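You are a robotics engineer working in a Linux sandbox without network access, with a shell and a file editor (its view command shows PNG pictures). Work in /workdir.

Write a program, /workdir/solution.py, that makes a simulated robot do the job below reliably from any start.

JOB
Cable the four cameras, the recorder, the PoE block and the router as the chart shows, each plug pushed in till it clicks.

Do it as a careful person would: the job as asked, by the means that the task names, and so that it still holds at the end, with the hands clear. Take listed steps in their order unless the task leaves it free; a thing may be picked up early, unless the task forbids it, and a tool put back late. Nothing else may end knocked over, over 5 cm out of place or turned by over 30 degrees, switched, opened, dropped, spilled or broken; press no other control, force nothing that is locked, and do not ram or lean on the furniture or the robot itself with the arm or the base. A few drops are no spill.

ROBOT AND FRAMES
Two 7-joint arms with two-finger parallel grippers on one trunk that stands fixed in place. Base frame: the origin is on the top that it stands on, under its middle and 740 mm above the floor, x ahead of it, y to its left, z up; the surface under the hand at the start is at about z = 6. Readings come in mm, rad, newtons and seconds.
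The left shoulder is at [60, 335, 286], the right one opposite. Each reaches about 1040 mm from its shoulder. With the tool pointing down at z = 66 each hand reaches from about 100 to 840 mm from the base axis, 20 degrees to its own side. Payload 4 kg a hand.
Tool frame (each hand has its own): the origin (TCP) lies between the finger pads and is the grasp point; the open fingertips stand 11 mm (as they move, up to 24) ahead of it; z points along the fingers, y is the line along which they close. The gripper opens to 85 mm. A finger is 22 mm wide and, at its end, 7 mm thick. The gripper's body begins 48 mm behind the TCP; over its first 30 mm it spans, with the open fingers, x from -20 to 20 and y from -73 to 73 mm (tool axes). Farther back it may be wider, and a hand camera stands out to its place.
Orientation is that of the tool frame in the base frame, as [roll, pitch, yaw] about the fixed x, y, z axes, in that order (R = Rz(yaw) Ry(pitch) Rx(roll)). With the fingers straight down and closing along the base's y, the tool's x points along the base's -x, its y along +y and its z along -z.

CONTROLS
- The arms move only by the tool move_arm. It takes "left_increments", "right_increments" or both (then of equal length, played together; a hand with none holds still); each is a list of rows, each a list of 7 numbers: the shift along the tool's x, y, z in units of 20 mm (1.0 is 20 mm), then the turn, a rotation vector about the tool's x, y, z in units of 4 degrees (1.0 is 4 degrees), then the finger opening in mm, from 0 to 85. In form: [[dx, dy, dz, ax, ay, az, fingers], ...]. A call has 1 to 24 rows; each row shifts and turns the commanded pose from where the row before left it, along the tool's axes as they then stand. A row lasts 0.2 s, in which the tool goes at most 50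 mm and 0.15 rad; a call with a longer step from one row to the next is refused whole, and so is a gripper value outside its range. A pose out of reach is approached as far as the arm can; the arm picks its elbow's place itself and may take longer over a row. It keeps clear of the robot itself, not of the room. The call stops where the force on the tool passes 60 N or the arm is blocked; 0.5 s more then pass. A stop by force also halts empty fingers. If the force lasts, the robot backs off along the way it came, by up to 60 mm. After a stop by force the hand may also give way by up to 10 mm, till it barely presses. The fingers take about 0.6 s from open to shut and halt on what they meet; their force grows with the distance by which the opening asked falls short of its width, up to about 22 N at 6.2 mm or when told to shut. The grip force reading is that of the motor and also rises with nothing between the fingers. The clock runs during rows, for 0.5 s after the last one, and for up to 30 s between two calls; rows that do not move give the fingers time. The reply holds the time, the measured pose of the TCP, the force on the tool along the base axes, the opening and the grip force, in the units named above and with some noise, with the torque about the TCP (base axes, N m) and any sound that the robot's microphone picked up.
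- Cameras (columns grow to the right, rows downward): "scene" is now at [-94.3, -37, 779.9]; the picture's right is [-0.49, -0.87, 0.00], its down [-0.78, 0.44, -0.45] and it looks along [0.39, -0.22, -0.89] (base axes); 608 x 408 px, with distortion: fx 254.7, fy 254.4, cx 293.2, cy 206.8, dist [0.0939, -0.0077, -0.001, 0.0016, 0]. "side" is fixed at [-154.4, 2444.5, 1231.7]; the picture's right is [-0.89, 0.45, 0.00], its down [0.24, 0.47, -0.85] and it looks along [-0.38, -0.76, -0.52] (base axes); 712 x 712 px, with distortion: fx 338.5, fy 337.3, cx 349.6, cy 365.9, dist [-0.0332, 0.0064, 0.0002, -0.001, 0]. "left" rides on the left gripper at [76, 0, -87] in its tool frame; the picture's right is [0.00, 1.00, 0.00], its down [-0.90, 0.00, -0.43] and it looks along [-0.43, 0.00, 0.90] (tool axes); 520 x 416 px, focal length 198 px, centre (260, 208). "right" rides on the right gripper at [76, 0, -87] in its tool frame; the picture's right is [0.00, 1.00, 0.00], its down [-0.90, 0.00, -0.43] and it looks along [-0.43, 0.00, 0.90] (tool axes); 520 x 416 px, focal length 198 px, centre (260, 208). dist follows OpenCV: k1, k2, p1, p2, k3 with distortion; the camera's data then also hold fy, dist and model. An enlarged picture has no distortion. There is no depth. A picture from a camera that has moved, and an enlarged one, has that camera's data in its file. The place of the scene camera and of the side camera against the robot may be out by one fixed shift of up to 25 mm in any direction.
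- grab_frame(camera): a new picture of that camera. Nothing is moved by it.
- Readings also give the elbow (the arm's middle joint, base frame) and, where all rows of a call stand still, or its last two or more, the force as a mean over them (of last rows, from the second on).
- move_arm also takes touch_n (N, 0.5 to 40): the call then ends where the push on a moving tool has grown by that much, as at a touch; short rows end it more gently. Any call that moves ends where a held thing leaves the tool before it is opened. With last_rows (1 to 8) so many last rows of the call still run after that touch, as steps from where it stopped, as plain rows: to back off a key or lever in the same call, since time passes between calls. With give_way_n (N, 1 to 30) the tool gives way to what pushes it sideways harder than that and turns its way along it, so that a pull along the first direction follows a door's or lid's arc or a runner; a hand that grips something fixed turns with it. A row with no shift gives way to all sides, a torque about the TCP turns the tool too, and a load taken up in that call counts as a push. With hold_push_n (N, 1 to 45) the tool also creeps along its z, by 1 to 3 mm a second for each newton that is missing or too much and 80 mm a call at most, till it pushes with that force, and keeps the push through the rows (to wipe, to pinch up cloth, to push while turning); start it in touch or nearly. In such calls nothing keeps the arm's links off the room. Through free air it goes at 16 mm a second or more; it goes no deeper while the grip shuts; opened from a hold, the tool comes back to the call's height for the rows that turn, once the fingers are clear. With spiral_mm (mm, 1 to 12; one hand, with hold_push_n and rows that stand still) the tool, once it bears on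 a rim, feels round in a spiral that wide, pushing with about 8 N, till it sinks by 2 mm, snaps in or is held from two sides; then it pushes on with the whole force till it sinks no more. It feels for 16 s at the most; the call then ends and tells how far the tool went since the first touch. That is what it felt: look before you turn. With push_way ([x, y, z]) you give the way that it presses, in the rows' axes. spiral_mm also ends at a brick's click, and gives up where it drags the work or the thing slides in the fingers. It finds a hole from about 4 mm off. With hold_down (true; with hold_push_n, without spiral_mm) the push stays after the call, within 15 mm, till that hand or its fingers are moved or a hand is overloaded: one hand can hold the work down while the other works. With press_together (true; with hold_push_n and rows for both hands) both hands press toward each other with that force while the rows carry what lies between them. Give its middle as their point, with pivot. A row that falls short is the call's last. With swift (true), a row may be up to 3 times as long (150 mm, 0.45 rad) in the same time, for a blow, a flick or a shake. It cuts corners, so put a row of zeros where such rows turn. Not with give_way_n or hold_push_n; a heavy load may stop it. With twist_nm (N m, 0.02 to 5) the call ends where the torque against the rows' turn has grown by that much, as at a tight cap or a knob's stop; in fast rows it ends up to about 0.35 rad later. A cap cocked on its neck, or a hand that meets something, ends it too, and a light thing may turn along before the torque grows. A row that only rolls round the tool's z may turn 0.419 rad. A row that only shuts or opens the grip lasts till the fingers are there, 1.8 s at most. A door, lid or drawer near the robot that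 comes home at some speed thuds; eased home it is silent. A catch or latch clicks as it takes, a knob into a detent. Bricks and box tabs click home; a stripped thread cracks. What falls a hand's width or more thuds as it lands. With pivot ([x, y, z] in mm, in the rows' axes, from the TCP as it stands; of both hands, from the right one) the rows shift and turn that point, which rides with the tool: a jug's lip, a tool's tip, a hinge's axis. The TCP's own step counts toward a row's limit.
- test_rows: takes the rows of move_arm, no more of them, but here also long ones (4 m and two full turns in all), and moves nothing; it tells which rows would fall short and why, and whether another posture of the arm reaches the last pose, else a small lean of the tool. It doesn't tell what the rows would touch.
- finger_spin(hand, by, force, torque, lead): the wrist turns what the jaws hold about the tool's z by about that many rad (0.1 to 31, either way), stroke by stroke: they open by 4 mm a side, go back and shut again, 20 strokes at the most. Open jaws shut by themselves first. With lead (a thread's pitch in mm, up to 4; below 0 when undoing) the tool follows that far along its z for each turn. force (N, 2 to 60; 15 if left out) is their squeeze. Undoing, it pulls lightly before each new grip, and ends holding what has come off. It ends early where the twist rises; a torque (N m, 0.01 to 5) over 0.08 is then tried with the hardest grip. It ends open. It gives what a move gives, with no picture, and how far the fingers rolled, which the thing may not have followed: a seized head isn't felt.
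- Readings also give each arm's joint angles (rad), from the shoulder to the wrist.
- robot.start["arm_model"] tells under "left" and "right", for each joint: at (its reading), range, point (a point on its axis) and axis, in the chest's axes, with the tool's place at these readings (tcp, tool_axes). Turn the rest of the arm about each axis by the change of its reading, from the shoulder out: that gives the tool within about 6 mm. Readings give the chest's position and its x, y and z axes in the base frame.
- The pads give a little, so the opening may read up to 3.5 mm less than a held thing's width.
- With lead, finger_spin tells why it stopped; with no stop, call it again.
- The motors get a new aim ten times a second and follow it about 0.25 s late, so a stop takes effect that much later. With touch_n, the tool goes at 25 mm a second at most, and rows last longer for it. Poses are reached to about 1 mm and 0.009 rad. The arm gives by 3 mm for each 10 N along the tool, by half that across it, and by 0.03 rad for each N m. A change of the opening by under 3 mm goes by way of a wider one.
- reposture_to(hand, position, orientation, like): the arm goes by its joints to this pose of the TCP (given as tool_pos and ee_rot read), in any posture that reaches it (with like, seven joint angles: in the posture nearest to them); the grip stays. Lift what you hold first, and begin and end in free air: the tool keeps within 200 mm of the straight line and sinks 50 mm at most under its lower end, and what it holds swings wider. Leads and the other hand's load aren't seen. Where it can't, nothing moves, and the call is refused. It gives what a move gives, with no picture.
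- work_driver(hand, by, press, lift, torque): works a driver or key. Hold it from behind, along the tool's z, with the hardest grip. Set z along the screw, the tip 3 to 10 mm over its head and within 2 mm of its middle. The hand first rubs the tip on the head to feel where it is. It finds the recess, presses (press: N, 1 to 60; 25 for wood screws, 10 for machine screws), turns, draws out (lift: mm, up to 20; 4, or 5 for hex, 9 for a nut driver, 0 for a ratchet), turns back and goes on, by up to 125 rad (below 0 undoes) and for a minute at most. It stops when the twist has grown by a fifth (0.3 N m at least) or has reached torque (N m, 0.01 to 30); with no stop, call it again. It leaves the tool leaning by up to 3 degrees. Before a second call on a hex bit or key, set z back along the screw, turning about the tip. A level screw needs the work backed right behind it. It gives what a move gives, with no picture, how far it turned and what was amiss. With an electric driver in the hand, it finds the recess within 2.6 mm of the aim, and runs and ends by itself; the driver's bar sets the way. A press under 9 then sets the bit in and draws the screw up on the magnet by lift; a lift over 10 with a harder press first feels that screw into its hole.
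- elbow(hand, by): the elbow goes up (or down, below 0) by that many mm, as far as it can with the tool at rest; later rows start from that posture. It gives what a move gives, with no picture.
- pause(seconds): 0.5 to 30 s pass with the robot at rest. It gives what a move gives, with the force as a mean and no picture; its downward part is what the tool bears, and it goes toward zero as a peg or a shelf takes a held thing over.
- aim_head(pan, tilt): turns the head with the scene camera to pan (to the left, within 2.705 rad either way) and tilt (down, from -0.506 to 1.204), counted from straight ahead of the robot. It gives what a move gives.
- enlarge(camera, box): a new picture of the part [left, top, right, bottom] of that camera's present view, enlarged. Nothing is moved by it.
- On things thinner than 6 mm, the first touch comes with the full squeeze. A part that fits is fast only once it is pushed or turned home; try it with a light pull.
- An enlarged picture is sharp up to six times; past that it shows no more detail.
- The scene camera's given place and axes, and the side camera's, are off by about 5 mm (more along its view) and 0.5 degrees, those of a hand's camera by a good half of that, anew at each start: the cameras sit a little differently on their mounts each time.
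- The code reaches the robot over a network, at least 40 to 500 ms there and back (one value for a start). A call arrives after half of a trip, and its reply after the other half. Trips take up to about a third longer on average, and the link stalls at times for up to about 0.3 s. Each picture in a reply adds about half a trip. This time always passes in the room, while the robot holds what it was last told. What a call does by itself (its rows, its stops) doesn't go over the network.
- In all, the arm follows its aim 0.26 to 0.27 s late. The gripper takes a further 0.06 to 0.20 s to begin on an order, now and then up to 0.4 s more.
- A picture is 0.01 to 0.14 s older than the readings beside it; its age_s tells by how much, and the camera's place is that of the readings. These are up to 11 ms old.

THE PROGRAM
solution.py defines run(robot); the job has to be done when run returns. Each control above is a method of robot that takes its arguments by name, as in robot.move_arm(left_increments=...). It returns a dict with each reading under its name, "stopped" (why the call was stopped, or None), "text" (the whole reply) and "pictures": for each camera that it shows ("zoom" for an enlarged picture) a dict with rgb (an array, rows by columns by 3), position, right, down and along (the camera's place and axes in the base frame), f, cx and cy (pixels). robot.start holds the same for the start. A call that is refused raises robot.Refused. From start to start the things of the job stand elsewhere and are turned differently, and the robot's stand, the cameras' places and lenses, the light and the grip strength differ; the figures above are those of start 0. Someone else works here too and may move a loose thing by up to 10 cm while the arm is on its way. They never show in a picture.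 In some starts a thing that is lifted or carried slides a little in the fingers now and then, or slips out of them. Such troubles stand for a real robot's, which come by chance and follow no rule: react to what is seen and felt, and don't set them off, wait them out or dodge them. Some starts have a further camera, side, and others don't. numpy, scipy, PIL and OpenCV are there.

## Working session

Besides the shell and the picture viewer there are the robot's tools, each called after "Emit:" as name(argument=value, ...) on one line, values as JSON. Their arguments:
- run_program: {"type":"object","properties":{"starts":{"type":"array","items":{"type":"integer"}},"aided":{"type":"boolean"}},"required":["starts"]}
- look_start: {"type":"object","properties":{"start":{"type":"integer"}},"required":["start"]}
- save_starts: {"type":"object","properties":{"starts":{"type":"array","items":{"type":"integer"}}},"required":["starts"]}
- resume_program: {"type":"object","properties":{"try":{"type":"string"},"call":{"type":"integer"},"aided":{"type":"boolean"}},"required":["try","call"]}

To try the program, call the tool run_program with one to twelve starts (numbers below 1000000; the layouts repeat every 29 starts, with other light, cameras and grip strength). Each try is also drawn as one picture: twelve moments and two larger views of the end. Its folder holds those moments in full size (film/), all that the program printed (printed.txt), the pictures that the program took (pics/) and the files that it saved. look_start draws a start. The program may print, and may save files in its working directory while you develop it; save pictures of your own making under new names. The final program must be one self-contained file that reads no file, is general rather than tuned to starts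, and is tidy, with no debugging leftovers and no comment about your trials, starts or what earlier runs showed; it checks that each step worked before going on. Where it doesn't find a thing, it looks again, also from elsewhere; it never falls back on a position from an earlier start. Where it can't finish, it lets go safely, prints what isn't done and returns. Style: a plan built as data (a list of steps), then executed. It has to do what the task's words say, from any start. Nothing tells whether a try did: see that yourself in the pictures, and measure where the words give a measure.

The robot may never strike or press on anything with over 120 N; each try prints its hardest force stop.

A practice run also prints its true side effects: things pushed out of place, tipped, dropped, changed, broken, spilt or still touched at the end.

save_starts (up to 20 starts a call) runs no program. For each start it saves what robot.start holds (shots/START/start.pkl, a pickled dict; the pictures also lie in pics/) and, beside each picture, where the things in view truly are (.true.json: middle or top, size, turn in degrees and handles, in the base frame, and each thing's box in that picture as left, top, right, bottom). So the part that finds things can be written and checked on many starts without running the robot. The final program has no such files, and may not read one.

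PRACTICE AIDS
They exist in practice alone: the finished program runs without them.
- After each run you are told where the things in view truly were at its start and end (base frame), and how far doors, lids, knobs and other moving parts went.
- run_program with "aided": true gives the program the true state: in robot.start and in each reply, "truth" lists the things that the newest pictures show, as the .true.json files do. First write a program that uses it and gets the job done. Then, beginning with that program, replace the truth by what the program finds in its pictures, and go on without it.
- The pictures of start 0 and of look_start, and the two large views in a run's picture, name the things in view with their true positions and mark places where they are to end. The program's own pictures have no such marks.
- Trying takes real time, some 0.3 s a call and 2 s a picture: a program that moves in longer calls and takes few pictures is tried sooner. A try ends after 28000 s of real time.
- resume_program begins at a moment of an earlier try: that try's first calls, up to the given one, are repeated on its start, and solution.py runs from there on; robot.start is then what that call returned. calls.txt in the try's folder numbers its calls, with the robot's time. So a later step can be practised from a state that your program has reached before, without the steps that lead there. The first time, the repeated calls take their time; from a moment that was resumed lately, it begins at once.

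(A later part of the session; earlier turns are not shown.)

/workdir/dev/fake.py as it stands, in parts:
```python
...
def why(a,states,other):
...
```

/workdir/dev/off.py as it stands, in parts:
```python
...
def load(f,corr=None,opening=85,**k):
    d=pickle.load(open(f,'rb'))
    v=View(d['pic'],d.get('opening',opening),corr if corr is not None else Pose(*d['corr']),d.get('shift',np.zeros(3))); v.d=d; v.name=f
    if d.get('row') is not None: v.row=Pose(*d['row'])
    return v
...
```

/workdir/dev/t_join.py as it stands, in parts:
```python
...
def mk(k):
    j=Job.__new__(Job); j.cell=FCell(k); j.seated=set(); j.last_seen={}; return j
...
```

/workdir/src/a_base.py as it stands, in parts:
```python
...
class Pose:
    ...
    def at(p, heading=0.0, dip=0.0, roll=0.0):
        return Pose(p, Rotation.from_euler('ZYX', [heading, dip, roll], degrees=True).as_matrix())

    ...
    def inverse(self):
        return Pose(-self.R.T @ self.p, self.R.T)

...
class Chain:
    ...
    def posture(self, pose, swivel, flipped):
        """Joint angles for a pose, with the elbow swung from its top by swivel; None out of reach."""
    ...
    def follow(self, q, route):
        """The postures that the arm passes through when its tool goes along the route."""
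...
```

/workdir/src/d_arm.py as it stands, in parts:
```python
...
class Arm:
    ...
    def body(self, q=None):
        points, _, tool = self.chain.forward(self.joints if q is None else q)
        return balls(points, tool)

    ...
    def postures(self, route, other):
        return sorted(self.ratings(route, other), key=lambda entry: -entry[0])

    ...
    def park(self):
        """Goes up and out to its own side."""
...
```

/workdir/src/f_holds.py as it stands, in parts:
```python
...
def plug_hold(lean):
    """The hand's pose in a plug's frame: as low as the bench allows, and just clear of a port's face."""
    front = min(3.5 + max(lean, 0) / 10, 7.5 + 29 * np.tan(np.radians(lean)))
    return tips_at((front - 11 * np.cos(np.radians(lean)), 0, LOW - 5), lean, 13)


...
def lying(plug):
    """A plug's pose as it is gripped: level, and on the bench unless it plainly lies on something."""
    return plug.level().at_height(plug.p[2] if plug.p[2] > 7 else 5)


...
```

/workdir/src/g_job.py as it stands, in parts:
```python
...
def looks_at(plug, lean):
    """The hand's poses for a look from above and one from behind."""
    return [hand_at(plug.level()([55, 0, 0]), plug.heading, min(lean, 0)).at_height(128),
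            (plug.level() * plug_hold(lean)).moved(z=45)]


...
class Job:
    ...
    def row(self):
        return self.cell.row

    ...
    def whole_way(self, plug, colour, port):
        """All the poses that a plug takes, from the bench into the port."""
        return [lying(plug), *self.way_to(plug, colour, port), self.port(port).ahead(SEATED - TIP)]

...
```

View /workdir/v/a.png

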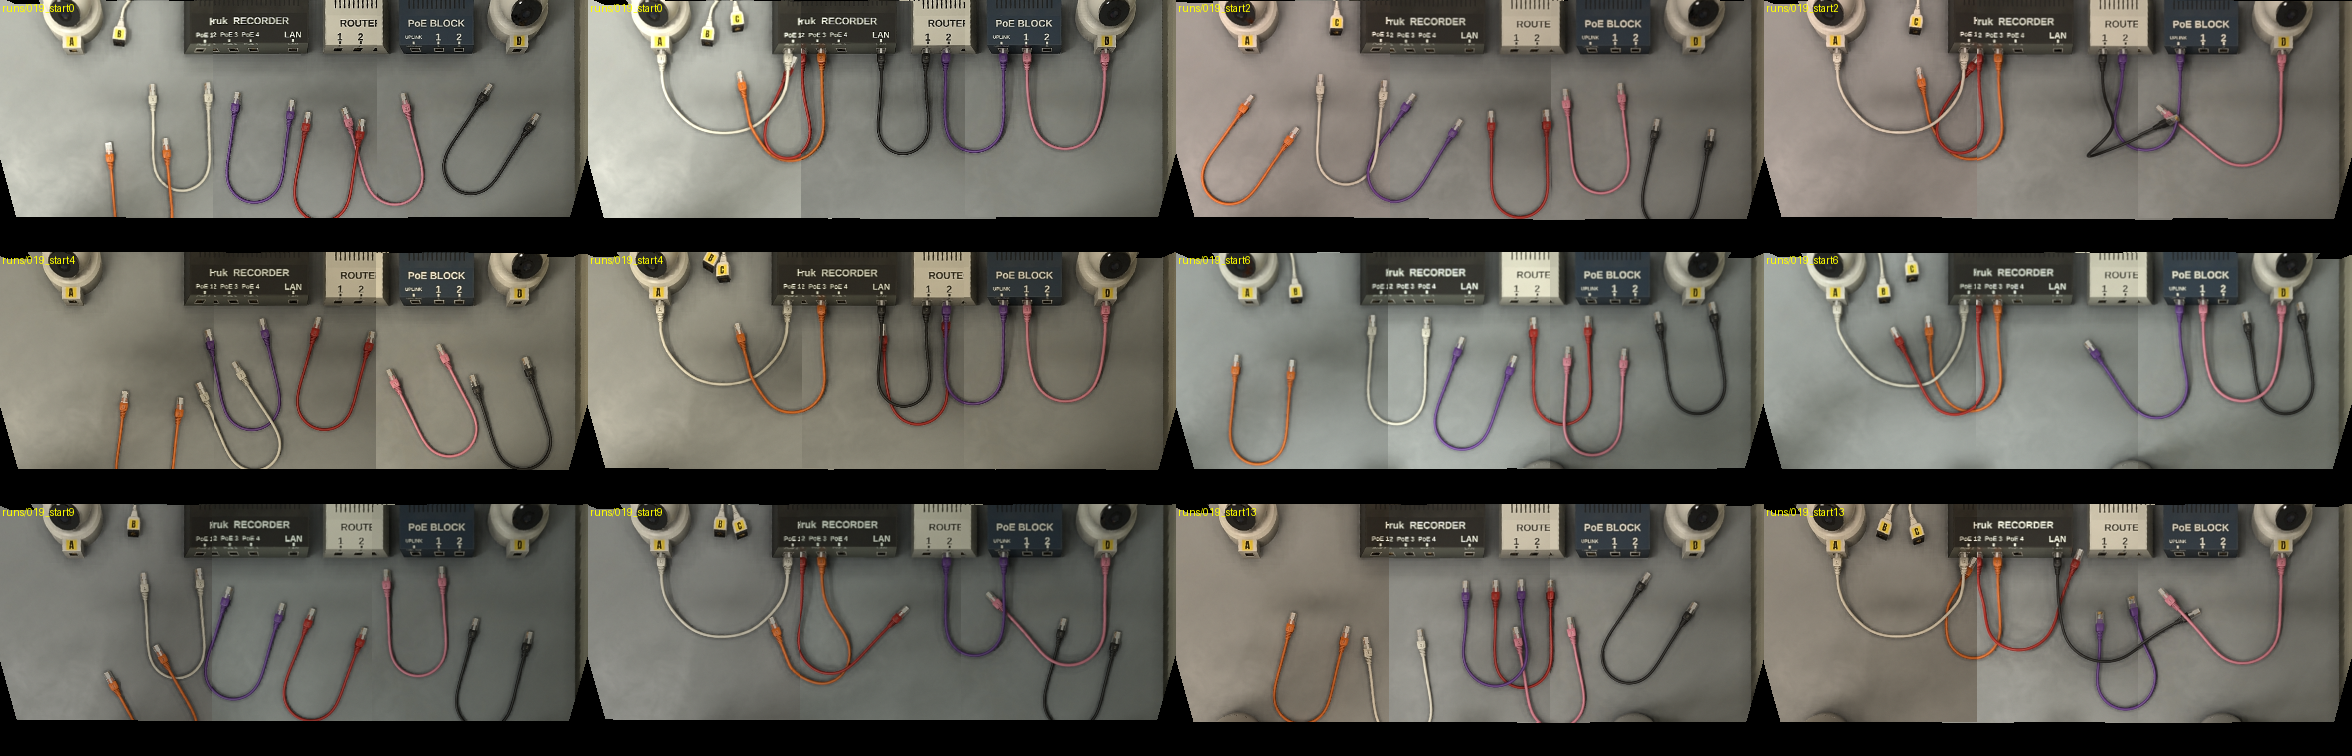

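```bash
cd /workdir; grep -v "travel\|marks\|calibration\|stopped" runs/019_start0/log.txt | cut -c1-170 | head -150
```

```text
   0.0 row <413.8 53.2 0.0 | 0.3 -0.0 0.0>
  73.4 costs {('red', 'black'): 0.8, ('red', 'pink'): 2.4, ('red', 'white'): 7.2, ('red', 'orange'): 100.0, ('red', 'purple'): 0.3, ('black', 'red'): 5.7, ('black', 'pink
  73.4 PLAN [Step(colour='white', port='camera A'), Step(colour='white', port='recorder PoE 1'), Step(colour='orange', port='recorder PoE 3'), Step(colour='orange', port=
  73.4 STEP white camera A call 35
  79.4 plugs white [(np.float64(0.71), <-71.4 -17.0 5.1 | 1.9 -0.0 0.0>), (np.float64(0.68), <-73.9 75.0 5.1 | 0.9 -0.0 0.0>)]
  79.4 choice left 0 True swing -0.86
  87.5 inspect white <-73.8 75.1 4.7 | 1.3 1.5 -0.3> 0.73 0.66 0.61
  87.5 grip 28 True
  95.0 take left 13.6 [1.38, -0.98, -0.28] [0.5, -0.3, -0.1]
  96.8 held white <0.7 -0.1 -0.6 | -0.7 0.6 -0.0> 0.62 0.89 front 4.24
 111.9 held white <-0.6 0.1 0.5 | -0.5 -1.9 0.2> 0.74 0.85 front 5.33
 111.9 opening <0.0 0.0 0.5 | 0.0 -0.0 0.0> 0.54
 117.9 poke [0.0, 0.0] [12.35, 0.33, -1.15] [-1.7, 0.4, 0.3] 1
 122.3 STEP white recorder PoE 1 call 52
 124.8 plugs white [(np.float64(0.65), <-47.3 85.9 5.1 | -13.9 -0.0 0.0>)]
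 124.8 choice left 0 True swing 13.88
 132.8 inspect white <-47.0 86.1 4.5 | -13.6 1.1 0.7> 0.74 0.67 0.64
 132.8 grip 28 True
 140.2 take left 13.1 [-0.87, -1.05, 0.42] [-0.7, 0.2, 0.1]
 142.0 held white <0.3 0.0 -1.1 | -0.1 0.5 0.3> 0.63 0.89 front 2.71
 151.9 held white <-0.1 -0.1 0.4 | -0.2 -0.2 0.4> 0.7 0.9 front 2.79
 151.9 opening <0.0 0.2 0.8 | 0.0 -0.0 0.0> 0.57
 156.4 poke [0.0, 0.0] [0.3, -0.2, -0.57] [-0.1, 0.4, 0.8] 0
 159.2 poke [0.0, 0.4] [0.32, -0.7, -0.34] [-0.7, 0.2, -0.3] 0
 163.4 poke [0.2, 0.4] [12.74, 0.13, -1.41] [-2.3, -0.1, -3.0] 1
 168.0 STEP orange recorder PoE 3 call 71
 170.5 plugs orange [(np.float64(0.68), <-109.7 115.1 5.1 | 32.5 -0.0 0.0>), (np.float64(0.67), <-199.7 210.2 5.1 | 50.1 -0.0 0.0>)]
 170.5 choice left 0 True swing -32.52
 178.0 inspect orange <-110.0 115.2 7.9 | 32.7 1.5 1.3> 0.73 0.58 0.65
 178.0 grip 19 True
 185.1 take left 13.1 [-0.57, -0.61, 0.92] [0.4, 0.2, 0.6]
 186.9 held orange <-1.1 -0.1 0.8 | -0.3 2.9 0.1> 0.59 0.65 front 3.92
 204.0 held orange <0.7 0.1 -1.1 | 0.1 -3.3 0.3> 0.75 0.98 front 3.38
 204.0 opening <0.0 0.4 -0.5 | 0.0 -0.0 0.0> 0.85
 209.8 poke [0.0, 0.0] [11.52, -0.19, 0.34] [-1.4, 0.2, -0.2] 1
 214.2 STEP orange camera C call 88
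 216.6 plugs orange [(np.float64(0.69), <-139.0 110.9 5.1 | 60.1 -0.0 0.0>)]
 216.6 choice right 27 True swing -60.06
 230.8 inspect orange <-138.2 110.8 8.7 | 59.5 -0.5 -5.7> 0.68 0.46 0.54
 230.8 grip None True
 230.8 RELAY 19 13 to <-67.9 83.9 5.1 | 0.0 -0.0 0.0>
 240.6 take right 14.1 [0.53, 0.41, -0.48] [0.1, 1.0, 0.1]
 258.3 plugs orange [(np.float64(0.69), <-45.0 74.7 5.1 | 23.8 -0.0 0.0>)]
 258.3 choice right 27 True swing -23.81
 265.9 inspect orange <-45.0 74.3 4.5 | 23.1 6.8 -0.1> 0.69 0.57 0.54
 265.9 grip 28 True
 273.4 take right 13.4 [-0.25, 0.31, -0.24] [0.8, -0.1, 0.6]
 275.3 held orange <-2.8 -0.2 0.6 | 0.1 6.0 -0.7> 0.55 0.64 front 8.42
 287.9 socket <13.9 130.8 8.7 | -6.8 -0.0 0.0> 0.75
 287.9 letter 5.579999923706055 4.550000190734863 4.579999923706055
 287.9 socket <112.4 80.0 8.7 | 0.5 -0.0 0.0> 0.77
 287.9 letter 5.480000019073486 3.9800000190734863 5.489999771118164
 290.7 socket near <111.6 80.1 10.2 | 0.3 2.5 -0.2> 0.8 lean 10
 297.5 take left 21.2 [0.14, 1.29, 0.68] [0.7, -0.1, -0.4]
 308.2 landed <8.4 70.3 9.1 | -0.0 -0.1 -0.0> [1.2, -0.6, 0.2]
 312.6 leant [1.0, 0.0, 1.9]
 314.5 pressed <0.2 0.2 -0.0 | -0.0 0.1 -0.2> [1.7, 0.6, 0.9]
 316.3 socket held <0.0 -0.0 -0.0 | 0.0 0.0 -0.0> 0.82 0.97 front 1.38
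 326.1 held orange <0.6 0.0 0.2 | 0.3 -0.7 -0.3> 0.7 0.76 front 7.89
 326.1 socket held <0.2 0.0 -0.0 | 0.0 0.0 -0.0> 0.82 0.97 front 1.25
 326.1 plug from holder <2.5 0.1 0.0 | 0.0 0.0 -0.0> 0.7 1.0
 331.6 poke [0.0, 0.0] [1.25, 0.96, -0.3] [-1.2, 0.2, -0.1] 0
 335.5 poke [-0.2, 0.0] [6.16, 1.56, 0.47] [-1.0, -0.7, -0.5] 0
 338.1 harder [12.15, 1.43, 0.0] [-8.9, -0.5, 1.2] 0
 345.6 poke [0.0, -0.2] [10.28, -0.41, -0.3] [0.0, 0.9, 0.2] 0
 347.6 harder [14.17, -0.06, -0.6] [-7.5, -0.4, 1.1] 0
 355.7 poke [0.0, -0.6] [13.03, -0.18, -1.17] [-3.9, -0.5, 0.6] 0
 357.3 harder [16.13, 0.39, -1.75] [-9.6, 0.1, 1.0] 0
 365.8 poke [0.2, -0.6] [13.74, 1.18, -0.37] [-5.7, 0.2, 1.4] 0
 367.4 harder [16.0, 1.32, -0.66] [-8.2, 0.5, 1.7] 0
 375.6 poke [0.2, -0.6] [14.09, -0.29, -0.04] [-6.8, 0.8, 1.7] 0
 377.1 harder [16.76, 1.36, -1.61] [-9.9, -1.1, 1.6] 0
 386.5 poke [0.4, 0.8] [14.16, 0.69, 0.27] [-5.2, -1.3, 0.9] 0
 387.8 harder [16.0, 0.89, 0.46] [-7.6, -1.7, 0.1] 0
 393.7 held orange <-0.2 -0.2 -0.4 | 0.2 -0.3 -0.6> 0.7 0.81 front 8.11
 393.7 socket held <-0.2 -0.3 -0.0 | 0.1 0.0 -0.0> 0.82 1.0 front 1.1
 393.7 plug from holder <3.1 -0.1 0.0 | 0.1 0.0 0.0> 0.69 0.93
 399.3 poke [0.2, -0.2] [1.82, 1.44, -0.47] [-0.8, -0.2, -0.1] 0
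 403.3 poke [0.2, -0.2] [6.4, 1.7, -0.23] [-1.2, -1.2, -0.4] 0
 405.9 harder [11.97, 2.19, -0.6] [-8.5, 0.8, 0.9] 0
 413.6 poke [0.2, -0.2] [10.09, 0.28, 0.75] [-0.5, 0.5, -0.6] 0
 415.6 harder [14.3, 0.7, -0.15] [-7.4, 0.2, 1.4] 0
 423.8 poke [0.2, -0.2] [13.35, 1.0, -0.8] [-5.5, -0.4, 1.0] 0
 425.5 harder [16.11, 1.41, -1.45] [-8.8, 0.2, 2.3] 0
 433.8 poke [0.2, -0.2] [14.24, 0.54, 0.52] [-5.8, -0.3, 1.1] 0
 434.9 harder [15.28, 0.8, 0.42] [-8.0, -0.1, 0.4] 0
 443.2 poke [0.4, -0.2] [13.94, 1.12, -0.98] [-6.4, 0.3, 2.0] 0
 444.8 harder [15.78, 0.39, -0.91] [-8.7, 0.3, -0.2] 0
 453.1 poke [0.4, -0.2] [14.65, 1.05, 0.41] [-6.2, -0.8, 1.9] 0
 454.3 harder [15.2, 0.72, 0.53] [-6.8, 0.6, 0.5] 0
 459.8 held orange <0.3 -0.8 0.1 | 0.2 0.6 -0.4> 0.7 0.78 front 7.8
 459.8 socket held <-0.7 0.3 -0.0 | 0.1 0.0 -0.0> 0.82 1.0 front 1.55
 459.8 plug from holder <3.3 -0.2 0.0 | 0.1 0.0 0.0> 0.6 0.83
 464.8 poke [0.4, -0.2] [3.24, 0.01, -0.74] [-1.5, 0.2, 0.2] 0
 469.0 poke [0.4, 0.2] [7.78, 0.67, -0.67] [-0.4, 0.6, 0.5] 0
 471.4 harder [12.14, 1.15, -0.71] [-7.8, -0.5, 1.2] 0
 479.5 poke [0.6, 0.0] [11.93, 0.27, -0.28] [-0.4, 0.1, -0.2] 0
 481.3 harder [14.83, 0.29, -0.36] [-4.4, 0.2, 2.1] 0
 489.6 poke [0.2, 1.8] [14.25, 0.83, 1.54] [-4.3, 0.3, 0.1] 0
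 490.8 harder [15.64, 1.39, 1.9] [-6.3, -0.2, -0.1] 0
 500.1 poke [0.2, 1.8] [13.78, 0.71, 1.31] [-3.6, -0.2, 0.6] 0
 501.7 harder [16.19, 1.43, 1.16] [-6.5, -0.6, 0.5] 0
 510.9 poke [0.2, 1.8] [14.75, 0.88, 1.64] [-4.3, -0.8, 0.9] 0
 512.2 harder [15.54, 1.36, 1.3] [-5.7, -0.5, 0.7] 0
 521.4 poke [0.2, 1.8] [13.65, 1.61, 1.19] [-3.6, -1.4, 0.6] 0
 523.1 harder [16.04, 1.38, 1.9] [-5.4, 0.2, 0.0] 0
 528.7 held orange <-0.3 -0.2 -0.2 | 0.2 -0.2 -0.5> 0.7 0.66 front 8.11
 528.7 socket held <-0.4 -0.3 -0.0 | 0.2 0.0 -0.0> 0.81 1.0 front 1.65
 528.7 plug from holder <2.9 -0.2 -0.0 | 0.1 -0.0 0.0> 0.6 0.83
 534.2 poke [0.4, -0.4] [3.05, -0.77, -0.1] [-1.5, 0.2, 0.3] 0
 538.4 poke [0.4, -0.4] [7.47, -0.11, -1.0] [-1.3, -0.9, 0.0] 0
 540.8 harder [12.51, 0.76, -0.5] [-7.4, -0.5, 1.6] 0
 548.7 poke [0.2, -1.4] [11.71, -0.8, -1.29] [0.1, 0.9, 0.2] 0
 550.5 harder [15.06, -0.77, -1.72] [-5.8, -0.3, 1.9] 0
 558.6 poke [-0.2, -1.6] [14.35, 0.06, -1.78] [-5.9, 0.3, 0.8] 0
 559.8 harder [15.14, -0.2, -1.97] [-5.6, -0.2, 1.3] 0
 569.3 poke [0.6, 1.4] [13.8, 1.61, 1.71] [-3.0, 0.1, -0.5] 0
 570.9 harder [15.89, 1.43, 1.51] [-6.5, -0.2, 0.4] 0
 579.2 poke [0.6, 1.4] [14.22, 0.72, 0.4] [-4.6, 0.4, 0.8] 0
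 580.4 harder [15.63, 1.08, 0.48] [-5.1, 0.0, 1.2] 0
 589.7 poke [0.8, 1.4] [13.5, 1.38, 0.72] [-2.3, -1.2, 1.4] 0
 591.3 harder [16.15, 1.83, 1.0] [-6.5, 0.1, 0.7] 0
 595.9 TROUBLE the plug did not click
 613.7 STEP orange camera C call 239
 620.7 plugs orange [(np.float64(0.66), <-53.4 79.6 5.1 | 17.3 -0.0 0.0>)]
 620.7 choice right 27 True swing -17.31
 634.4 inspect orange <-52.8 79.3 4.8 | 16.0 5.6 -3.1> 0.69 0.5 0.57
 634.4 grip 28 True
 642.0 take right 13.6 [1.15, -0.46, 1.56] [0.2, -0.5, -0.6]
 643.8 held orange <-1.7 -0.3 0.7 | -0.1 5.1 -0.8> 0.5 0.52 front 8.25
 656.4 socket <13.8 130.9 8.7 | -6.8 -0.0 0.0> 0.76
 656.4 letter 5.46999979019165 4.349999904632568 4.400000095367432
 656.4 socket <43.1 85.5 8.7 | 3.8 -0.0 0.0> 0.77
 656.4 letter 5.400000095367432 4.210000038146973 5.420000076293945
 659.0 socket near <42.5 84.6 10.8 | 3.2 2.4 -5.7> 0.8 lean 10
 665.9 take left 21.0 [-0.65, 0.59, -1.98] [-0.2, 0.2, 0.1]
 674.2 landed <8.4 70.5 10.6 | 0.1 -0.1 0.0> [0.8, -0.9, 0.7]
 678.6 leant [1.1, 0.3, 0.5]
 680.8 pressed <0.2 0.2 -2.7 | 0.1 0.1 0.0> [-0.1, 0.4, 0.4]
 682.7 socket held <0.7 -0.2 -0.0 | 0.3 0.0 -0.0> 0.82 0.88 front 0.75
 692.5 held orange <-1.0 -0.3 0.3 | -0.5 -0.7 -1.9> 0.69 0.82 front 9.36
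 692.5 TROUBLE the orange plug does not sit well in the fingers
 709.4 STEP orange camera C call 280
 716.2 plugs orange [(np.float64(0.67), <-51.9 71.4 5.1 | 11.7 -0.0 0.0>)]
 716.2 choice right 27 True swing -11.71
 729.6 inspect orange <-51.2 71.7 5.0 | 10.6 6.2 -4.7> 0.69 0.54 0.56
 729.6 grip None True
 729.6 RELAY 19 13 to <-68.0 100.9 5.1 | -0.0 -0.0 0.0>
 739.3 take right 13.8 [1.12, 0.38, -0.58] [0.1, -0.5, -0.1]
 761.5 plugs orange [(np.float64(0.66), <-67.2 99.7 5.1 | 27.3 -0.0 0.0>)]
```

```bash
cd /workdir && sed -n '128,150p' runs/019_start0/calls.txt | cut -c1-260; awk '$1>326 && $1<350' runs/019_start0/log.txt | cut -c1-200; python3 - <<'E'
exec(open('/workdir/dev/off.py').read())
for f in sorted(glob.glob('runs/019_start0/*holder.pkl')):
    v=load(f); print(f,v.row.inverse()*v.tool*Pose(*v.d['load']))
E
```

```text
128 312.6 s move_arm
129 314.5 s move_arm
130 316.3 s move_arm
131 316.6 s enlarge
132 325.1 s move_arm
133 326.1 s move_arm
134 326.4 s enlarge
135 327.1 s enlarge
136 331.6 s move_arm
137 335.5 s move_arm
138 338.1 s move_arm
139 340.7 s move_arm
140 345.6 s move_arm
141 347.6 s move_arm
142 350.3 s move_arm
143 355.7 s move_arm
144 357.3 s move_arm
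145 360.2 s move_arm
146 365.8 s move_arm
147 367.4 s move_arm
148 370.0 s move_arm
149 375.6 s move_arm
150 377.1 s move_arm
 326.1 held orange <0.6 0.0 0.2 | 0.3 -0.7 -0.3> 0.7 0.76 front 7.89
 326.1 socket held <0.2 0.0 -0.0 | 0.0 0.0 -0.0> 0.82 0.97 front 1.25
 326.1 plug from holder <2.5 0.1 0.0 | 0.0 0.0 -0.0> 0.7 1.0
 331.6    stopped right the force on the tool changed by as much as was asked; the c <385.3 123.7 28.8 | 179.8 31.8 179.7> [-1.2, 0.2, -0.1]
 331.6 poke [0.0, 0.0] [1.25, 0.96, -0.3] [-1.2, 0.2, -0.1] 0
 335.5    stopped right the force on the tool changed by as much as was asked; the c <390.0 124.2 29.2 | 179.8 32.4 179.6> [-1.0, -0.7, -0.5]
 335.5 poke [-0.2, 0.0] [6.16, 1.56, 0.47] [-1.0, -0.7, -0.5] 0
 338.1 harder [12.15, 1.43, 0.0] [-8.9, -0.5, 1.2] 0
 345.6    stopped right the force on the tool changed by as much as was asked; the c <394.1 122.5 28.4 | 179.3 32.4 179.5> [0.0, 0.9, 0.2]
 345.6 poke [0.0, -0.2] [10.28, -0.41, -0.3] [0.0, 0.9, 0.2] 0
 347.6 harder [14.17, -0.06, -0.6] [-7.5, -0.4, 1.1] 0
runs/019_start0/039_holder.pkl <7.9 69.9 9.0 | 0.0 -0.2 -0.1>
runs/019_start0/041_holder.pkl <7.9 69.9 8.8 | 0.1 0.1 -0.0>
runs/019_start0/043_holder.pkl <21.7 72.6 8.1 | 0.6 -2.3 0.1>
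runs/019_start0/045_holder.pkl <33.6 74.8 8.1 | 1.3 -2.0 -0.0>
runs/019_start0/047_holder.pkl <45.6 78.4 8.1 | 2.0 -2.2 0.2>
runs/019_start0/054_holder.pkl <7.8 70.2 8.9 | 0.1 -0.1 -0.1>
runs/019_start0/069_holder.pkl <7.7 69.9 8.9 | -0.0 0.1 -0.2>
runs/019_start0/071_holder.pkl <6.3 70.2 8.7 | 0.2 0.1 -0.0>
runs/019_start0/073_holder.pkl <23.0 72.5 8.3 | 1.1 -2.7 0.0>
runs/019_start0/075_holder.pkl <34.3 75.0 7.7 | 1.8 -2.2 0.1>
runs/019_start0/077_holder.pkl <46.2 77.6 8.7 | 2.7 -2.0 0.0>
```

```bash
cd /workdir && cat > dev/lg.sh <<'E'
#!/bin/bash
# usage: lg.sh run from to [extra exclude]
awk -v a=$2 -v b=$3 '$1>=a && $1<=b' runs/$1/log.txt | grep -v "travel\|marks\|calibration\|stopped\|letter\|costs\|PLAN\|harder\|opening${4:+\\|$4}" | sed 's/np.float64//g; s/ -0.0 0.0>/>/g; s/ 5.1 |/ |/g' | cut -c1-140
E
chmod +x dev/lg.sh; for s in 2 4 6 9 13; do echo; echo $s $(grep PLAN runs/019_start$s/log.txt | grep -o "colour='[a-z]*'" | cut -d"'" -f2 | uniq); grep STEP runs/019_start$s/log.txt | awk '{printf "%d:%s>%s%s ",$1,substr($3,1,3),substr($(NF-3),1,3),$(NF-2)}'; done; echo; dev/lg.sh 019_start4 0 2000 "poke\|socket \|take" | grep -A14 "STEP red" | head -50
```

```text
2 purple orange white red black pink
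68:pur>blouplink 129:pur>rou2 170:ora>PoE3 229:ora>camC 257:ora>camC 286:ora>camC 635:ora>camC 992:whi>camA 1055:whi>PoE1 1093:red>camB 1180:red>camB 1184:red>PoE2 1227:red>PoE2 1230:red>camB 1236:red>camB 1263:red>PoE2 1411:bla>recLAN 1428:bla>recLAN 1431:bla>rou1 1485:bla>recLAN 1654:bla>recLAN 1825:pin>camD 1971:pin>blo1 2083:pin>blo1 2137:pin>blo1 2189:pin>blo1 
4 white black pink purple orange red
74:whi>camA 124:whi>PoE1 160:bla>recLAN 269:bla>rou1 307:pin>camD 361:pin>blo1 400:pin>blo1 432:pur>blouplink 478:pur>rou2 518:ora>PoE3 571:ora>camC 597:ora>camC 623:ora>camC 649:ora>camC 1038:red>camB 1108:red>camB 1148:red>PoE2 1168:red>PoE2 1174:red>camB 1180:red>camB 1193:red>PoE2 1214:red>PoE2 
6 orange white pink red purple black
93:ora>PoE3 140:ora>camC 278:ora>camC 309:ora>camC 634:ora>camC 1011:whi>camA 1077:whi>PoE1 1116:pin>camD 1166:pin>blo1 1220:pin>blo1 1278:pin>blo1 1315:red>camB 1434:red>camB 1458:red>PoE2 1503:red>camB 1529:red>camB 1664:pur>blouplink 1717:pur>blouplink 1754:pur>rou2 1760:pur>rou2 1769:pur>rou2 1778:pur>rou2 1787:bla>recLAN 1791:bla>recLAN 1926:bla>rou1 1943:bla>rou1 1963:bla>recLAN 1970:bla>recLAN 2001:bla>rou1 2016:bla>rou1 
9 purple white orange red black pink
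69:pur>blouplink 133:pur>rou2 169:whi>camA 231:whi>PoE1 268:ora>PoE3 334:ora>camC 470:ora>camC 559:ora>camC 647:ora>camC 732:red>camB 762:red>camB 793:red>PoE2 796:red>PoE2 803:red>camB 838:red>camB 924:red>PoE2 969:bla>recLAN 980:bla>recLAN 983:bla>rou1 986:bla>rou1 991:bla>recLAN 1001:bla>recLAN 1004:bla>rou1 1007:bla>rou1 1013:pin>camD 1074:pin>blo1 1170:pin>blo1 1242:pin>blo1 1314:pin>blo1 
13 orange white pink red purple black
91:ora>PoE3 146:ora>camC 313:ora>camC 692:ora>camC 869:ora>camC 965:whi>camA 1057:whi>PoE1 1065:whi>PoE1 1074:whi>PoE1 1083:whi>PoE1 1161:pin>camD 1226:pin>camD 1280:pin>blo1 1292:pin>blo1 1305:pin>blo1 1315:pin>blo1 1325:red>camB 1437:red>camB 1497:red>PoE2 1543:red>camB 1710:red>camB 1883:pur>blouplink 1909:pur>blouplink 1913:pur>rou2 2051:pur>rou2 2169:pur>blouplink 2272:pur>blouplink 2343:pur>rou2 2456:pur>rou2 2531:bla>recLAN 2543:bla>recLAN 2618:bla>rou1 2632:bla>rou1 2643:bla>rou1 2655:bla>rou1 
1038.9 STEP red camera B call 455
1042.8    reposture right [-0.93, 0.54, -1.82, 1.91, -2.62, -1.4, -1.03] 2 34.94
1050.7 plugs red [((0.73), <-66.2 -285.2 3.8 | -14.7>), ((0.72), <-42.7 -196.1 3.8 | -15.3>)]
1050.7 choice right 0 False swing 15.28
1056.6 inspect red <-42.6 -196.4 5.6 | -15.2 0.6 0.0> 0.76 0.75 0.74
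1056.6 grip 28 True
1056.6 RELAY 28 13 to <-68.3 -93.8 3.8 | -0.0>
1082.0 plugs red [((0.72), <-23.9 -291.8 3.8 | -15.1>), ((0.65), <-14.4 -172.9 3.8 | -6.9>)]
1082.0 choice right 27 True swing 6.92
1089.2 inspect red <-23.0 -168.4 16.4 | -4.6 1.4 0.8> 0.51 0.35 0.34
1089.2 grip 28 True
1096.7 held red <-0.1 -0.4 -1.5 | -0.1 13.6 -1.0> 0.45 0.34 front 4.29
1096.7 TROUBLE the red plug does not sit well in the fingers
1108.8 STEP red camera B call 489
1110.9 plugs red [((0.74), <-51.1 -167.2 3.8 | 1.6>)]
1110.9 choice right 0 False swing -1.64
1117.0 inspect red <-50.7 -167.2 3.2 | 1.5 0.8 -0.3> 0.72 0.49 0.77
1117.0 grip 28 True
1117.0 RELAY 28 13 to <-92.3 -14.8 3.8 | -0.0>
1126.4 TROUBLE the lead was caught on its way
1136.2 plugs red []
1139.0 plugs red []
1139.0    reposture right [-1.7, 0.36, -1.71, 1.91, -2.77, -1.3, -0.12] 2 33.58
1148.1 plugs red [((0.52), <-31.4 -267.6 3.8 | -2.8>)]
1148.1 TROUBLE no loose red plug was found
1148.1 STEP red recorder PoE 2 call 513
1148.1    reposture right [-0.62, 0.37, -1.53, 1.84, -2.75, -1.31, -1.01] 2 37.75
1154.9 plugs red []
1157.7 plugs red []
1157.7    reposture right [-1.7, 0.36, -1.71, 1.91, -2.77, -1.3, -0.12] 2 37.75
1164.8 plugs red [((0.51), <-31.3 -267.3 3.8 | -2.8>)]
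1164.8 choice right 0 True swing 2.8
1168.8 TROUBLE the red plug is no longer where it was seen
1168.8 STEP red recorder PoE 2 call 525
1168.8    reposture right [-1.18, 0.36, -1.77, 1.93, -2.78, -1.3, -0.71] 2 37.75
1174.6 plugs red [((0.65), <-54.6 -163.6 3.8 | 1.5>)]
1174.6 TROUBLE no loose red plug was found
1174.6 STEP red camera B call 529
1177.3 plugs red [((0.65), <-54.7 -163.6 3.8 | 1.6>)]
1177.3 choice right 0 False swing -1.6
1180.9 TROUBLE the red plug is no longer where it was seen
1180.9 STEP red camera B call 533
1183.8 plugs red []
1186.5 plugs red []
1186.5    reposture right [-1.7, 0.36, -1.71, 1.91, -2.77, -1.3, -0.12] 2 37.75
1193.6 plugs red [((0.52), <-31.3 -267.4 3.8 | -3.0>)]
1193.6 TROUBLE no loose red plug was found
1193.6 STEP red recorder PoE 2 call 541
1193.6    reposture right [-0.6, 0.38, -1.52, 1.83, -2.75, -1.31, -1.02] 2 37.75
1200.7 plugs red []
```

```bash
cd /workdir && dev/lg.sh 019_start2 1411 1660 "poke\|socket \|reposture" | head -48; echo; dev/lg.sh 019_start2 1825 2090 "poke\|socket \|reposture" | head -36
```

```text
1411.5 STEP black recorder LAN call 563
1428.9 plugs black [((0.66), <-148.5 -558.8 4.8 | -9.5>)]
1428.9 TROUBLE no loose black plug was found
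1428.9 STEP black recorder LAN call 569
1431.7 plugs black [((0.66), <-148.5 -558.7 4.8 | -9.4>)]
1431.7 TROUBLE no loose black plug was found
1431.7 STEP black router 1 call 571
1434.7 plugs black [((0.65), <-148.7 -558.7 4.8 | -9.4>), ((0.48), <-140.2 -467.5 4.8 | -10.2>)]
1434.7 choice right 0 True swing 9.44
1444.1 inspect black <-147.4 -558.8 4.9 | -10.5 0.9 0.1> 0.55 0.65 0.68
1444.1 grip 19 True
1450.6 take right 13.6 [0.89, -0.38, 0.42] [0.1, 0.2, -0.1]
1452.3 held black <-0.4 0.7 0.7 | 0.2 1.2 -0.2> 0.67 0.98 front 4.75
1476.0 held black <0.7 0.2 -0.8 | -0.0 -2.7 -0.1> 0.74 0.9 front 4.91
1485.7 STEP black recorder LAN call 589
1488.0 plugs black []
1491.6 plugs black [((0.44), <-94.4 -377.8 4.8 | -53.1>)]
1491.6 choice right 0 True swing -306.95
1518.6 inspect black <-93.7 -370.8 15.0 | -51.8 0.0 -23.5> 0.37 0.25 0.37
1518.6 grip 19 True
1525.5 take right 16.0 [0.16, -0.4, 0.95] [-0.7, 0.8, 0.9]
1525.5 TROUBLE the fingers did not shut on the thing as they should
1539.6 plugs black [((0.46), <-95.8 -368.8 4.8 | -52.8>)]
1539.6 choice right 0 True swing -307.2
1556.5 inspect black <-96.4 -368.6 17.5 | -53.0 0.9 -24.5> 0.37 0.26 0.46
1556.5 grip 19 False
1556.5 TROUBLE there is no clear place for the black plug
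1570.8 plugs black [((0.46), <-95.8 -369.2 4.8 | -52.7>)]
1570.8 choice right 0 True swing -307.3
1584.7 inspect black <-95.9 -369.5 14.6 | -53.3 -7.5 -27.2> 0.35 0.27 0.38
1584.7 grip 19 True
1591.4 take right 10.2 [2.56, -1.03, 0.91] [-1.1, -0.4, 3.3]
1591.4 TROUBLE the fingers did not shut on the thing as they should
1604.3 plugs black [((0.45), <-95.3 -369.5 4.8 | -53.0>)]
1604.3 choice right 0 True swing -306.96
1617.7 inspect black <-95.7 -368.6 17.8 | -53.4 1.0 -25.5> 0.38 0.28 0.49
1617.7 grip 19 False
1617.7 TROUBLE there is no clear place for the black plug
1627.7 plugs black [((0.45), <-94.9 -369.3 4.8 | -53.2>)]
1627.7 choice right 0 True swing -306.79
1644.1 inspect black <-96.0 -368.6 18.2 | -53.6 1.4 -26.7> 0.37 0.3 0.49
1644.1 grip 19 True
1650.7 take right 10.0 [0.72, -0.69, 0.23] [-0.2, -1.0, 0.3]
1650.7 TROUBLE the fingers did not shut on the thing as they should
1654.9 TROUBLE the black plug could not be picked up
1654.9 STEP black recorder LAN call 659

1825.9 STEP pink camera D call 730
1834.6 plugs pink [((0.59), <-81.1 -319.3 4.8 | 6.0>), ((0.48), <-61.0 -373.7 4.8 | 23.8>)]
1834.6 choice right 0 True swing -23.84
1858.0 inspect pink <-61.3 -373.8 | 22.3 8.6 -1.5> 0.53 0.36 0.4
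1858.0 grip 19 True
1863.1 touched [-2.27, 1.43, 3.72]
1864.0 TROUBLE something lay in the fingers' way
1870.5 plugs pink [((0.58), <-81.1 -318.8 4.8 | 5.9>), ((0.56), <-61.3 -375.7 4.8 | 21.0>)]
1870.5 choice right 0 True swing -20.98
1878.2 inspect pink <-60.6 -375.1 5.0 | 21.6 1.2 -1.0> 0.65 0.49 0.54
1878.2 grip 19 False
1878.2 RELAY 16 5 to <-79.8 -527.7 4.8 | 0.0>
1887.1 take right 4.6 [-0.92, 0.02, 1.19] [-0.1, 0.5, 0.1]
1907.6 plugs pink [((0.61), <-81.0 -533.8 4.8 | -13.3>)]
1907.6 choice right 0 True swing 13.29
1914.6 inspect pink <-80.4 -533.0 5.9 | -13.9 1.8 0.7> 0.68 0.62 0.64
1914.6 grip 19 True
1921.3 take right 13.2 [-1.73, -0.57, -0.48] [-0.4, -0.2, 0.3]
1923.0 held pink <0.1 0.1 0.5 | -0.3 1.4 -0.4> 0.65 0.98 front 1.89
1934.1 held pink <-0.4 -0.3 -0.2 | -0.4 -0.6 -0.3> 0.69 0.96 front 2.34
1956.0 held pink <0.2 0.1 0.0 | -0.4 -0.5 -0.3> 0.69 0.96 front 2.13
1971.0 STEP pink PoE block 1 call 789
1973.5 plugs pink []
1976.9 plugs pink []
1994.1 plugs pink [((0.45), <-103.0 -343.7 4.8 | 50.4>)]
1994.1 choice right -10 True swing -50.37
2002.1 inspect pink <-102.2 -344.2 5.0 | 50.3 2.3 -1.9> 0.55 0.46 0.66
2002.1 grip None True
2002.1 TROUBLE there is no clear place for the pink plug
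2010.2 plugs pink []
2014.7 plugs pink []
2022.2 plugs pink [((0.45), <-103.1 -343.6 4.8 | 50.5>)]
2022.2 choice right -10 True swing -50.48
2029.9 inspect pink <-102.3 -344.5 6.3 | 50.4 3.0 -1.8> 0.54 0.45 0.67
2029.9 grip None False
2029.9 TROUBLE there is no clear place for the pink plug
```

```bash
cd /workdir && dev/lg.sh 019_start9 969 1130 "poke\|socket \|reposture" | head -42; echo; dev/lg.sh 019_start6 1754 1830 "poke\|socket \|reposture" | head -30
```

```text
 969.7 STEP black recorder LAN call 451
 976.0 plugs black [((0.69), <-123.9 -459.4 4.3 | -13.5>), ((0.66), <-146.0 -548.2 4.3 | -12.7>)]
 976.0 choice left 0 True swing 13.52
 980.5 TROUBLE the left arm has no room for its way
 980.5 STEP black recorder LAN call 455
 983.3 plugs black [((0.66), <-145.7 -547.9 4.3 | -12.9>)]
 983.3 TROUBLE no loose black plug was found
 983.3 STEP black router 1 call 457
 986.6 plugs black [((0.66), <-145.8 -547.9 4.3 | -13.0>)]
 986.6 TROUBLE no hand reaches the plug
 986.6 STEP black router 1 call 459
 991.5 plugs black [((0.66), <-145.6 -548.0 4.3 | -12.9>)]
 991.5 TROUBLE no hand reaches the plug
 991.5 STEP black recorder LAN call 461
 996.9 plugs black [((0.7), <-123.7 -459.3 4.3 | -13.6>), ((0.65), <-145.5 -548.2 4.3 | -12.6>)]
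 996.9 choice left 0 True swing 13.55
1001.6 TROUBLE the left arm has no room for its way
1001.6 STEP black recorder LAN call 464
1004.5 plugs black [((0.65), <-145.9 -548.2 4.3 | -12.8>)]
1004.5 TROUBLE no loose black plug was found
1004.5 STEP black router 1 call 466
1007.7 plugs black [((0.65), <-146.0 -548.2 4.3 | -12.9>)]
1007.7 TROUBLE no hand reaches the plug
1007.7 STEP black router 1 call 468
1013.1 plugs black [((0.65), <-146.1 -548.2 4.3 | -13.0>)]
1013.1 TROUBLE no hand reaches the plug
1013.1 STEP pink camera D call 470
1018.3 plugs pink [((0.62), <-43.8 -316.4 4.3 | 3.3>), ((0.62), <-38.8 -408.3 4.3 | 3.7>)]
1018.3 choice right 0 True swing -3.71
1042.0 inspect pink <-38.7 -407.8 3.6 | 3.2 0.0 0.5> 0.69 0.59 0.69
1042.0 grip 28 True
1048.9 take right 13.4 [-0.59, 0.21, -0.18] [-0.2, 1.2, 0.9]
1050.6 held pink <-1.0 -0.0 1.3 | 0.0 0.3 0.2> 0.71 0.89 front 4.09
1064.7 held pink <-0.3 0.5 0.2 | 0.1 0.3 -0.1> 0.69 0.85 front 4.45
1074.5 STEP pink PoE block 1 call 489
1076.8 plugs pink [((0.57), <-76.3 -351.3 4.3 | 41.6>)]
1076.8 choice right 0 True swing -41.61
1084.1 inspect pink <-76.6 -351.4 4.6 | 41.4 2.1 0.3> 0.63 0.49 0.63
1084.1 grip 19 True
1088.9 touched [0.42, -0.76, 4.92]
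1089.8 TROUBLE something lay in the fingers' way
1096.5 plugs pink [((0.58), <-76.9 -351.9 4.3 | 44.5>)]

1754.4 STEP purple router 2 call 767
1756.7 plugs purple [((0.65), <-78.6 -221.5 4.6 | 36.2>)]
1756.7 choice left 0 True swing -36.19
1760.5 TROUBLE the left arm has no room for its way
1760.5 STEP purple router 2 call 770
1765.4 plugs purple [((0.66), <-78.8 -221.4 4.6 | 35.9>)]
1765.4 choice left 0 True swing -35.92
1769.3 TROUBLE the left arm has no room for its way
1769.3 STEP purple router 2 call 773
1774.0 plugs purple [((0.65), <-78.4 -221.2 4.6 | 36.0>)]
1774.0 choice left 0 True swing -35.96
1778.2 TROUBLE the left arm has no room for its way
1778.2 STEP purple router 2 call 776
1783.0 plugs purple [((0.66), <-78.9 -221.5 4.6 | 36.1>)]
1783.0 choice left 0 True swing -36.1
1787.0 TROUBLE the left arm has no room for its way
1787.0 STEP black recorder LAN call 779
1791.9 plugs black [((0.54), <-18.5 -566.8 4.6 | 11.4>)]
1791.9 TROUBLE no loose black plug was found
1791.9 STEP black recorder LAN call 781
1794.9 plugs black [((0.53), <-18.5 -566.6 4.6 | 11.6>), ((0.46), <-44.7 -479.4 4.6 | 13.6>)]
1794.9 choice right 0 True swing -13.64
1806.9 inspect black <-44.2 -478.8 18.1 | 13.3 5.3 -0.2> 0.47 0.32 0.41
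1806.9 grip 28 True
1813.4 take right 0.2 [-0.66, -0.15, -1.0] [0.3, -0.1, 0.3]
1813.4 TROUBLE the fingers did not shut on the thing as they should
1823.5 plugs black [((0.55), <-18.8 -566.4 4.6 | 11.5>), ((0.45), <-43.8 -478.7 4.6 | 13.3>)]
1823.5 choice right 0 True swing -13.29
```

```bash
cd /workdir && cat > dev/t_why.py <<'E'
exec(open('/workdir/dev/t_join.py').read().split("if __name__")[0])
def best(a,route,other):
    ps=a.postures(route,other)
    if not ps: return 'no posture'
    m,q=ps[0]; return round(m),why(a,a.chain.follow(q,route),other)
def ends(a,route):
    return [None if q is None else round(a.chain.high[3]-q[3],2) for q in (a.chain.posture(p,0,False) for p in route)]
if __name__=='__main__':
  for k,plug,colour,port,anch in ((9,Pose.at((-146,-548,5),-13),'black','router 1',None),(9,Pose.at((-124,-459,5),-13),'black','recorder LAN',None),(6,Pose.at((-78,-221,5),36),'purple','router 2','PoE block uplink')):
    j=mk(k); R=j.cell.right; j.cell.left.park(); plug=j.row*plug
    if anch: j.seated.add(anch)
    print(k,plug, R.chain.low,R.chain.high,R.chain.lengths)
    for lean in (0,-10,-17,-25,-35):
        r=[*looks_at(plug,lean),lying(plug)*plug_hold(lean)]; w=[*r,*(p*plug_hold(lean) for p in j.whole_way(plug,colour,port))]
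        print(' ',lean,ends(R,w),best(R,r,j.cell.left.body()),best(R,w,j.cell.left.body()))
E
python3 dev/t_why.py
```

```text
9 <268.0 -394.0 5.0 | -13.0 -0.0 0.0> [-3.05 -2.2  -3.05  0.03 -3.05 -2.04 -3.05] [3.05 2.2  3.05 2.53 3.05 2.04 3.05] [420.77 314.37 309.5 ]
  0 [np.float64(0.22), np.float64(-0.04), np.float64(-0.09), np.float64(-0.09), np.float64(0.05), np.float64(0.61), np.float64(0.53), np.float64(0.59)] (-31, {'j4': -23, 'link-ob0': -22, 'hand-ob2': 14}) (-31, {'j4': -23, 'link-ob0': -31, 'hand-ob2': 14, 'hand-ob11': 16})
  -10 [np.float64(0.37), np.float64(0.12), np.float64(0.09), np.float64(0.09), np.float64(0.2), np.float64(0.76), np.float64(0.69), np.float64(0.75)] (6, {'link-ob0': 2, 'j4': 10, 'hand-ob2': 16}) (6, {'j5': 18, 'link-ob0': 2, 'j4': 10, 'hand-ob2': 16, 'hand-ob11': 14})
  -17 [np.float64(0.47), np.float64(0.23), np.float64(0.2), np.float64(0.2), np.float64(0.29), np.float64(0.86), np.float64(0.79), np.float64(0.86)] (-2, {'link-ob0': -6, 'hand-ob2': 17}) (-2, {'j5': 13, 'link-ob0': -6, 'hand-ob2': 17, 'hand-ob11': 13})
  -25 [np.float64(0.58), np.float64(0.34), np.float64(0.32), np.float64(0.32), np.float64(0.39), np.float64(0.97), np.float64(0.92), np.float64(0.99)] (-11, {'j5': 16, 'link-ob0': -16, 'hand-ob2': 17}) (-11, {'j5': 9, 'link-ob0': -16, 'hand-ob2': 17, 'link-ob3': 14, 'hand-ob11': 11})
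  -35 [np.float64(0.71), np.float64(0.47), np.float64(0.46), np.float64(0.46), np.float64(0.5), np.float64(1.11), np.float64(1.07), np.float64(1.16)] (-21, {'j5': -18, 'link-ob0': -26, 'hand-ob2': 18}) (-26, {'j5': 5, 'link-ob0': -26, 'hand-ob2': 18, 'link-ob3': -31, 'hand-ob11': 9})
9 <290.0 -305.0 5.0 | -13.0 -0.0 0.0> [-3.05 -2.2  -3.05  0.03 -3.05 -2.04 -3.05] [3.05 2.2  3.05 2.53 3.05 2.04 3.05] [420.77 314.37 309.5 ]
  0 [np.float64(0.25), np.float64(-0.0), np.float64(-0.04), np.float64(-0.04), np.float64(0.09), np.float64(0.78), np.float64(0.7), np.float64(0.75)] (-26, {'j4': -13, 'link-ob0': 10, 'hand-ob2': 14}) (-26, {'j4': -13, 'link-ob0': 10, 'hand-ob11': 16, 'hand-ob2': 14})
  -10 [np.float64(0.4), np.float64(0.16), np.float64(0.12), np.float64(0.12), np.float64(0.23), np.float64(0.92), np.float64(0.85), np.float64(0.91)] (39, {'j4': 18, 'hand-ob2': 16}) (38, {'j4': 16, 'hand-ob11': 14, 'hand-ob2': 16})
  -17 [np.float64(0.5), np.float64(0.26), np.float64(0.23), np.float64(0.23), np.float64(0.32), np.float64(1.02), np.float64(0.95), np.float64(1.02)] (39, {'hand-ob2': 17}) (38, {'hand-ob11': 13, 'hand-ob2': 17})
  -25 [np.float64(0.61), np.float64(0.37), np.float64(0.35), np.float64(0.35), np.float64(0.42), np.float64(1.13), np.float64(1.07), np.float64(1.15)] (38, {'hand-ob2': 17}) (18, {'hand-ob11': 11, 'hand-ob2': 17, 'link-ob3': 14})
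  -35 [np.float64(0.74), np.float64(0.5), np.float64(0.49), np.float64(0.49), np.float64(0.53), np.float64(1.27), np.float64(1.23), np.float64(1.32)] (32, {'hand-ob2': 18}) (-26, {'j5': -3, 'link-ob3': -31, 'hand-ob11': 9, 'hand-ob2': 18})
6 <286.0 -269.0 5.0 | 36.0 -0.0 0.0> [-3.05 -2.2  -3.05  0.03 -3.05 -2.04 -3.05] [3.05 2.2  3.05 2.53 3.05 2.04 3.05] [420.85 314.32 309.5 ]
  0 [np.float64(0.26), np.float64(0.01), np.float64(-0.04), np.float64(-0.04), np.float64(0.03), np.float64(0.14), np.float64(0.09), np.float64(0.16)] (-15, {'j4': -7, 'hand-ob2': 14}) (-15, {'j4': -7, 'hand-ob11': 16, 'hand-ob2': 14})
  -10 [np.float64(0.4), np.float64(0.17), np.float64(0.13), np.float64(0.13), np.float64(0.19), np.float64(0.31), np.float64(0.27), np.float64(0.34)] (39, {'hand-ob2': 16}) (39, {'j4': 19, 'hand-ob11': 14, 'hand-ob2': 16})
  -17 [np.float64(0.5), np.float64(0.26), np.float64(0.24), np.float64(0.24), np.float64(0.28), np.float64(0.41), np.float64(0.38), np.float64(0.45)] (39, {'hand-ob2': 17}) (39, {'hand-ob11': 13, 'hand-ob2': 17})
  -25 [np.float64(0.61), np.float64(0.37), np.float64(0.36), np.float64(0.36), np.float64(0.39), np.float64(0.53), np.float64(0.5), np.float64(0.58)] (39, {'hand-ob2': 17}) (18, {'link-ob3': 14, 'hand-ob11': 11, 'hand-ob2': 17})
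  -35 [np.float64(0.75), np.float64(0.5), np.float64(0.5), np.float64(0.5), np.float64(0.51), np.float64(0.66), np.float64(0.65), np.float64(0.73)] (26, {'hand-ob2': 18}) (-26, {'j7': -9, 'link-ob3': -31, 'hand-ob11': 9, 'hand-ob2': 18})
```

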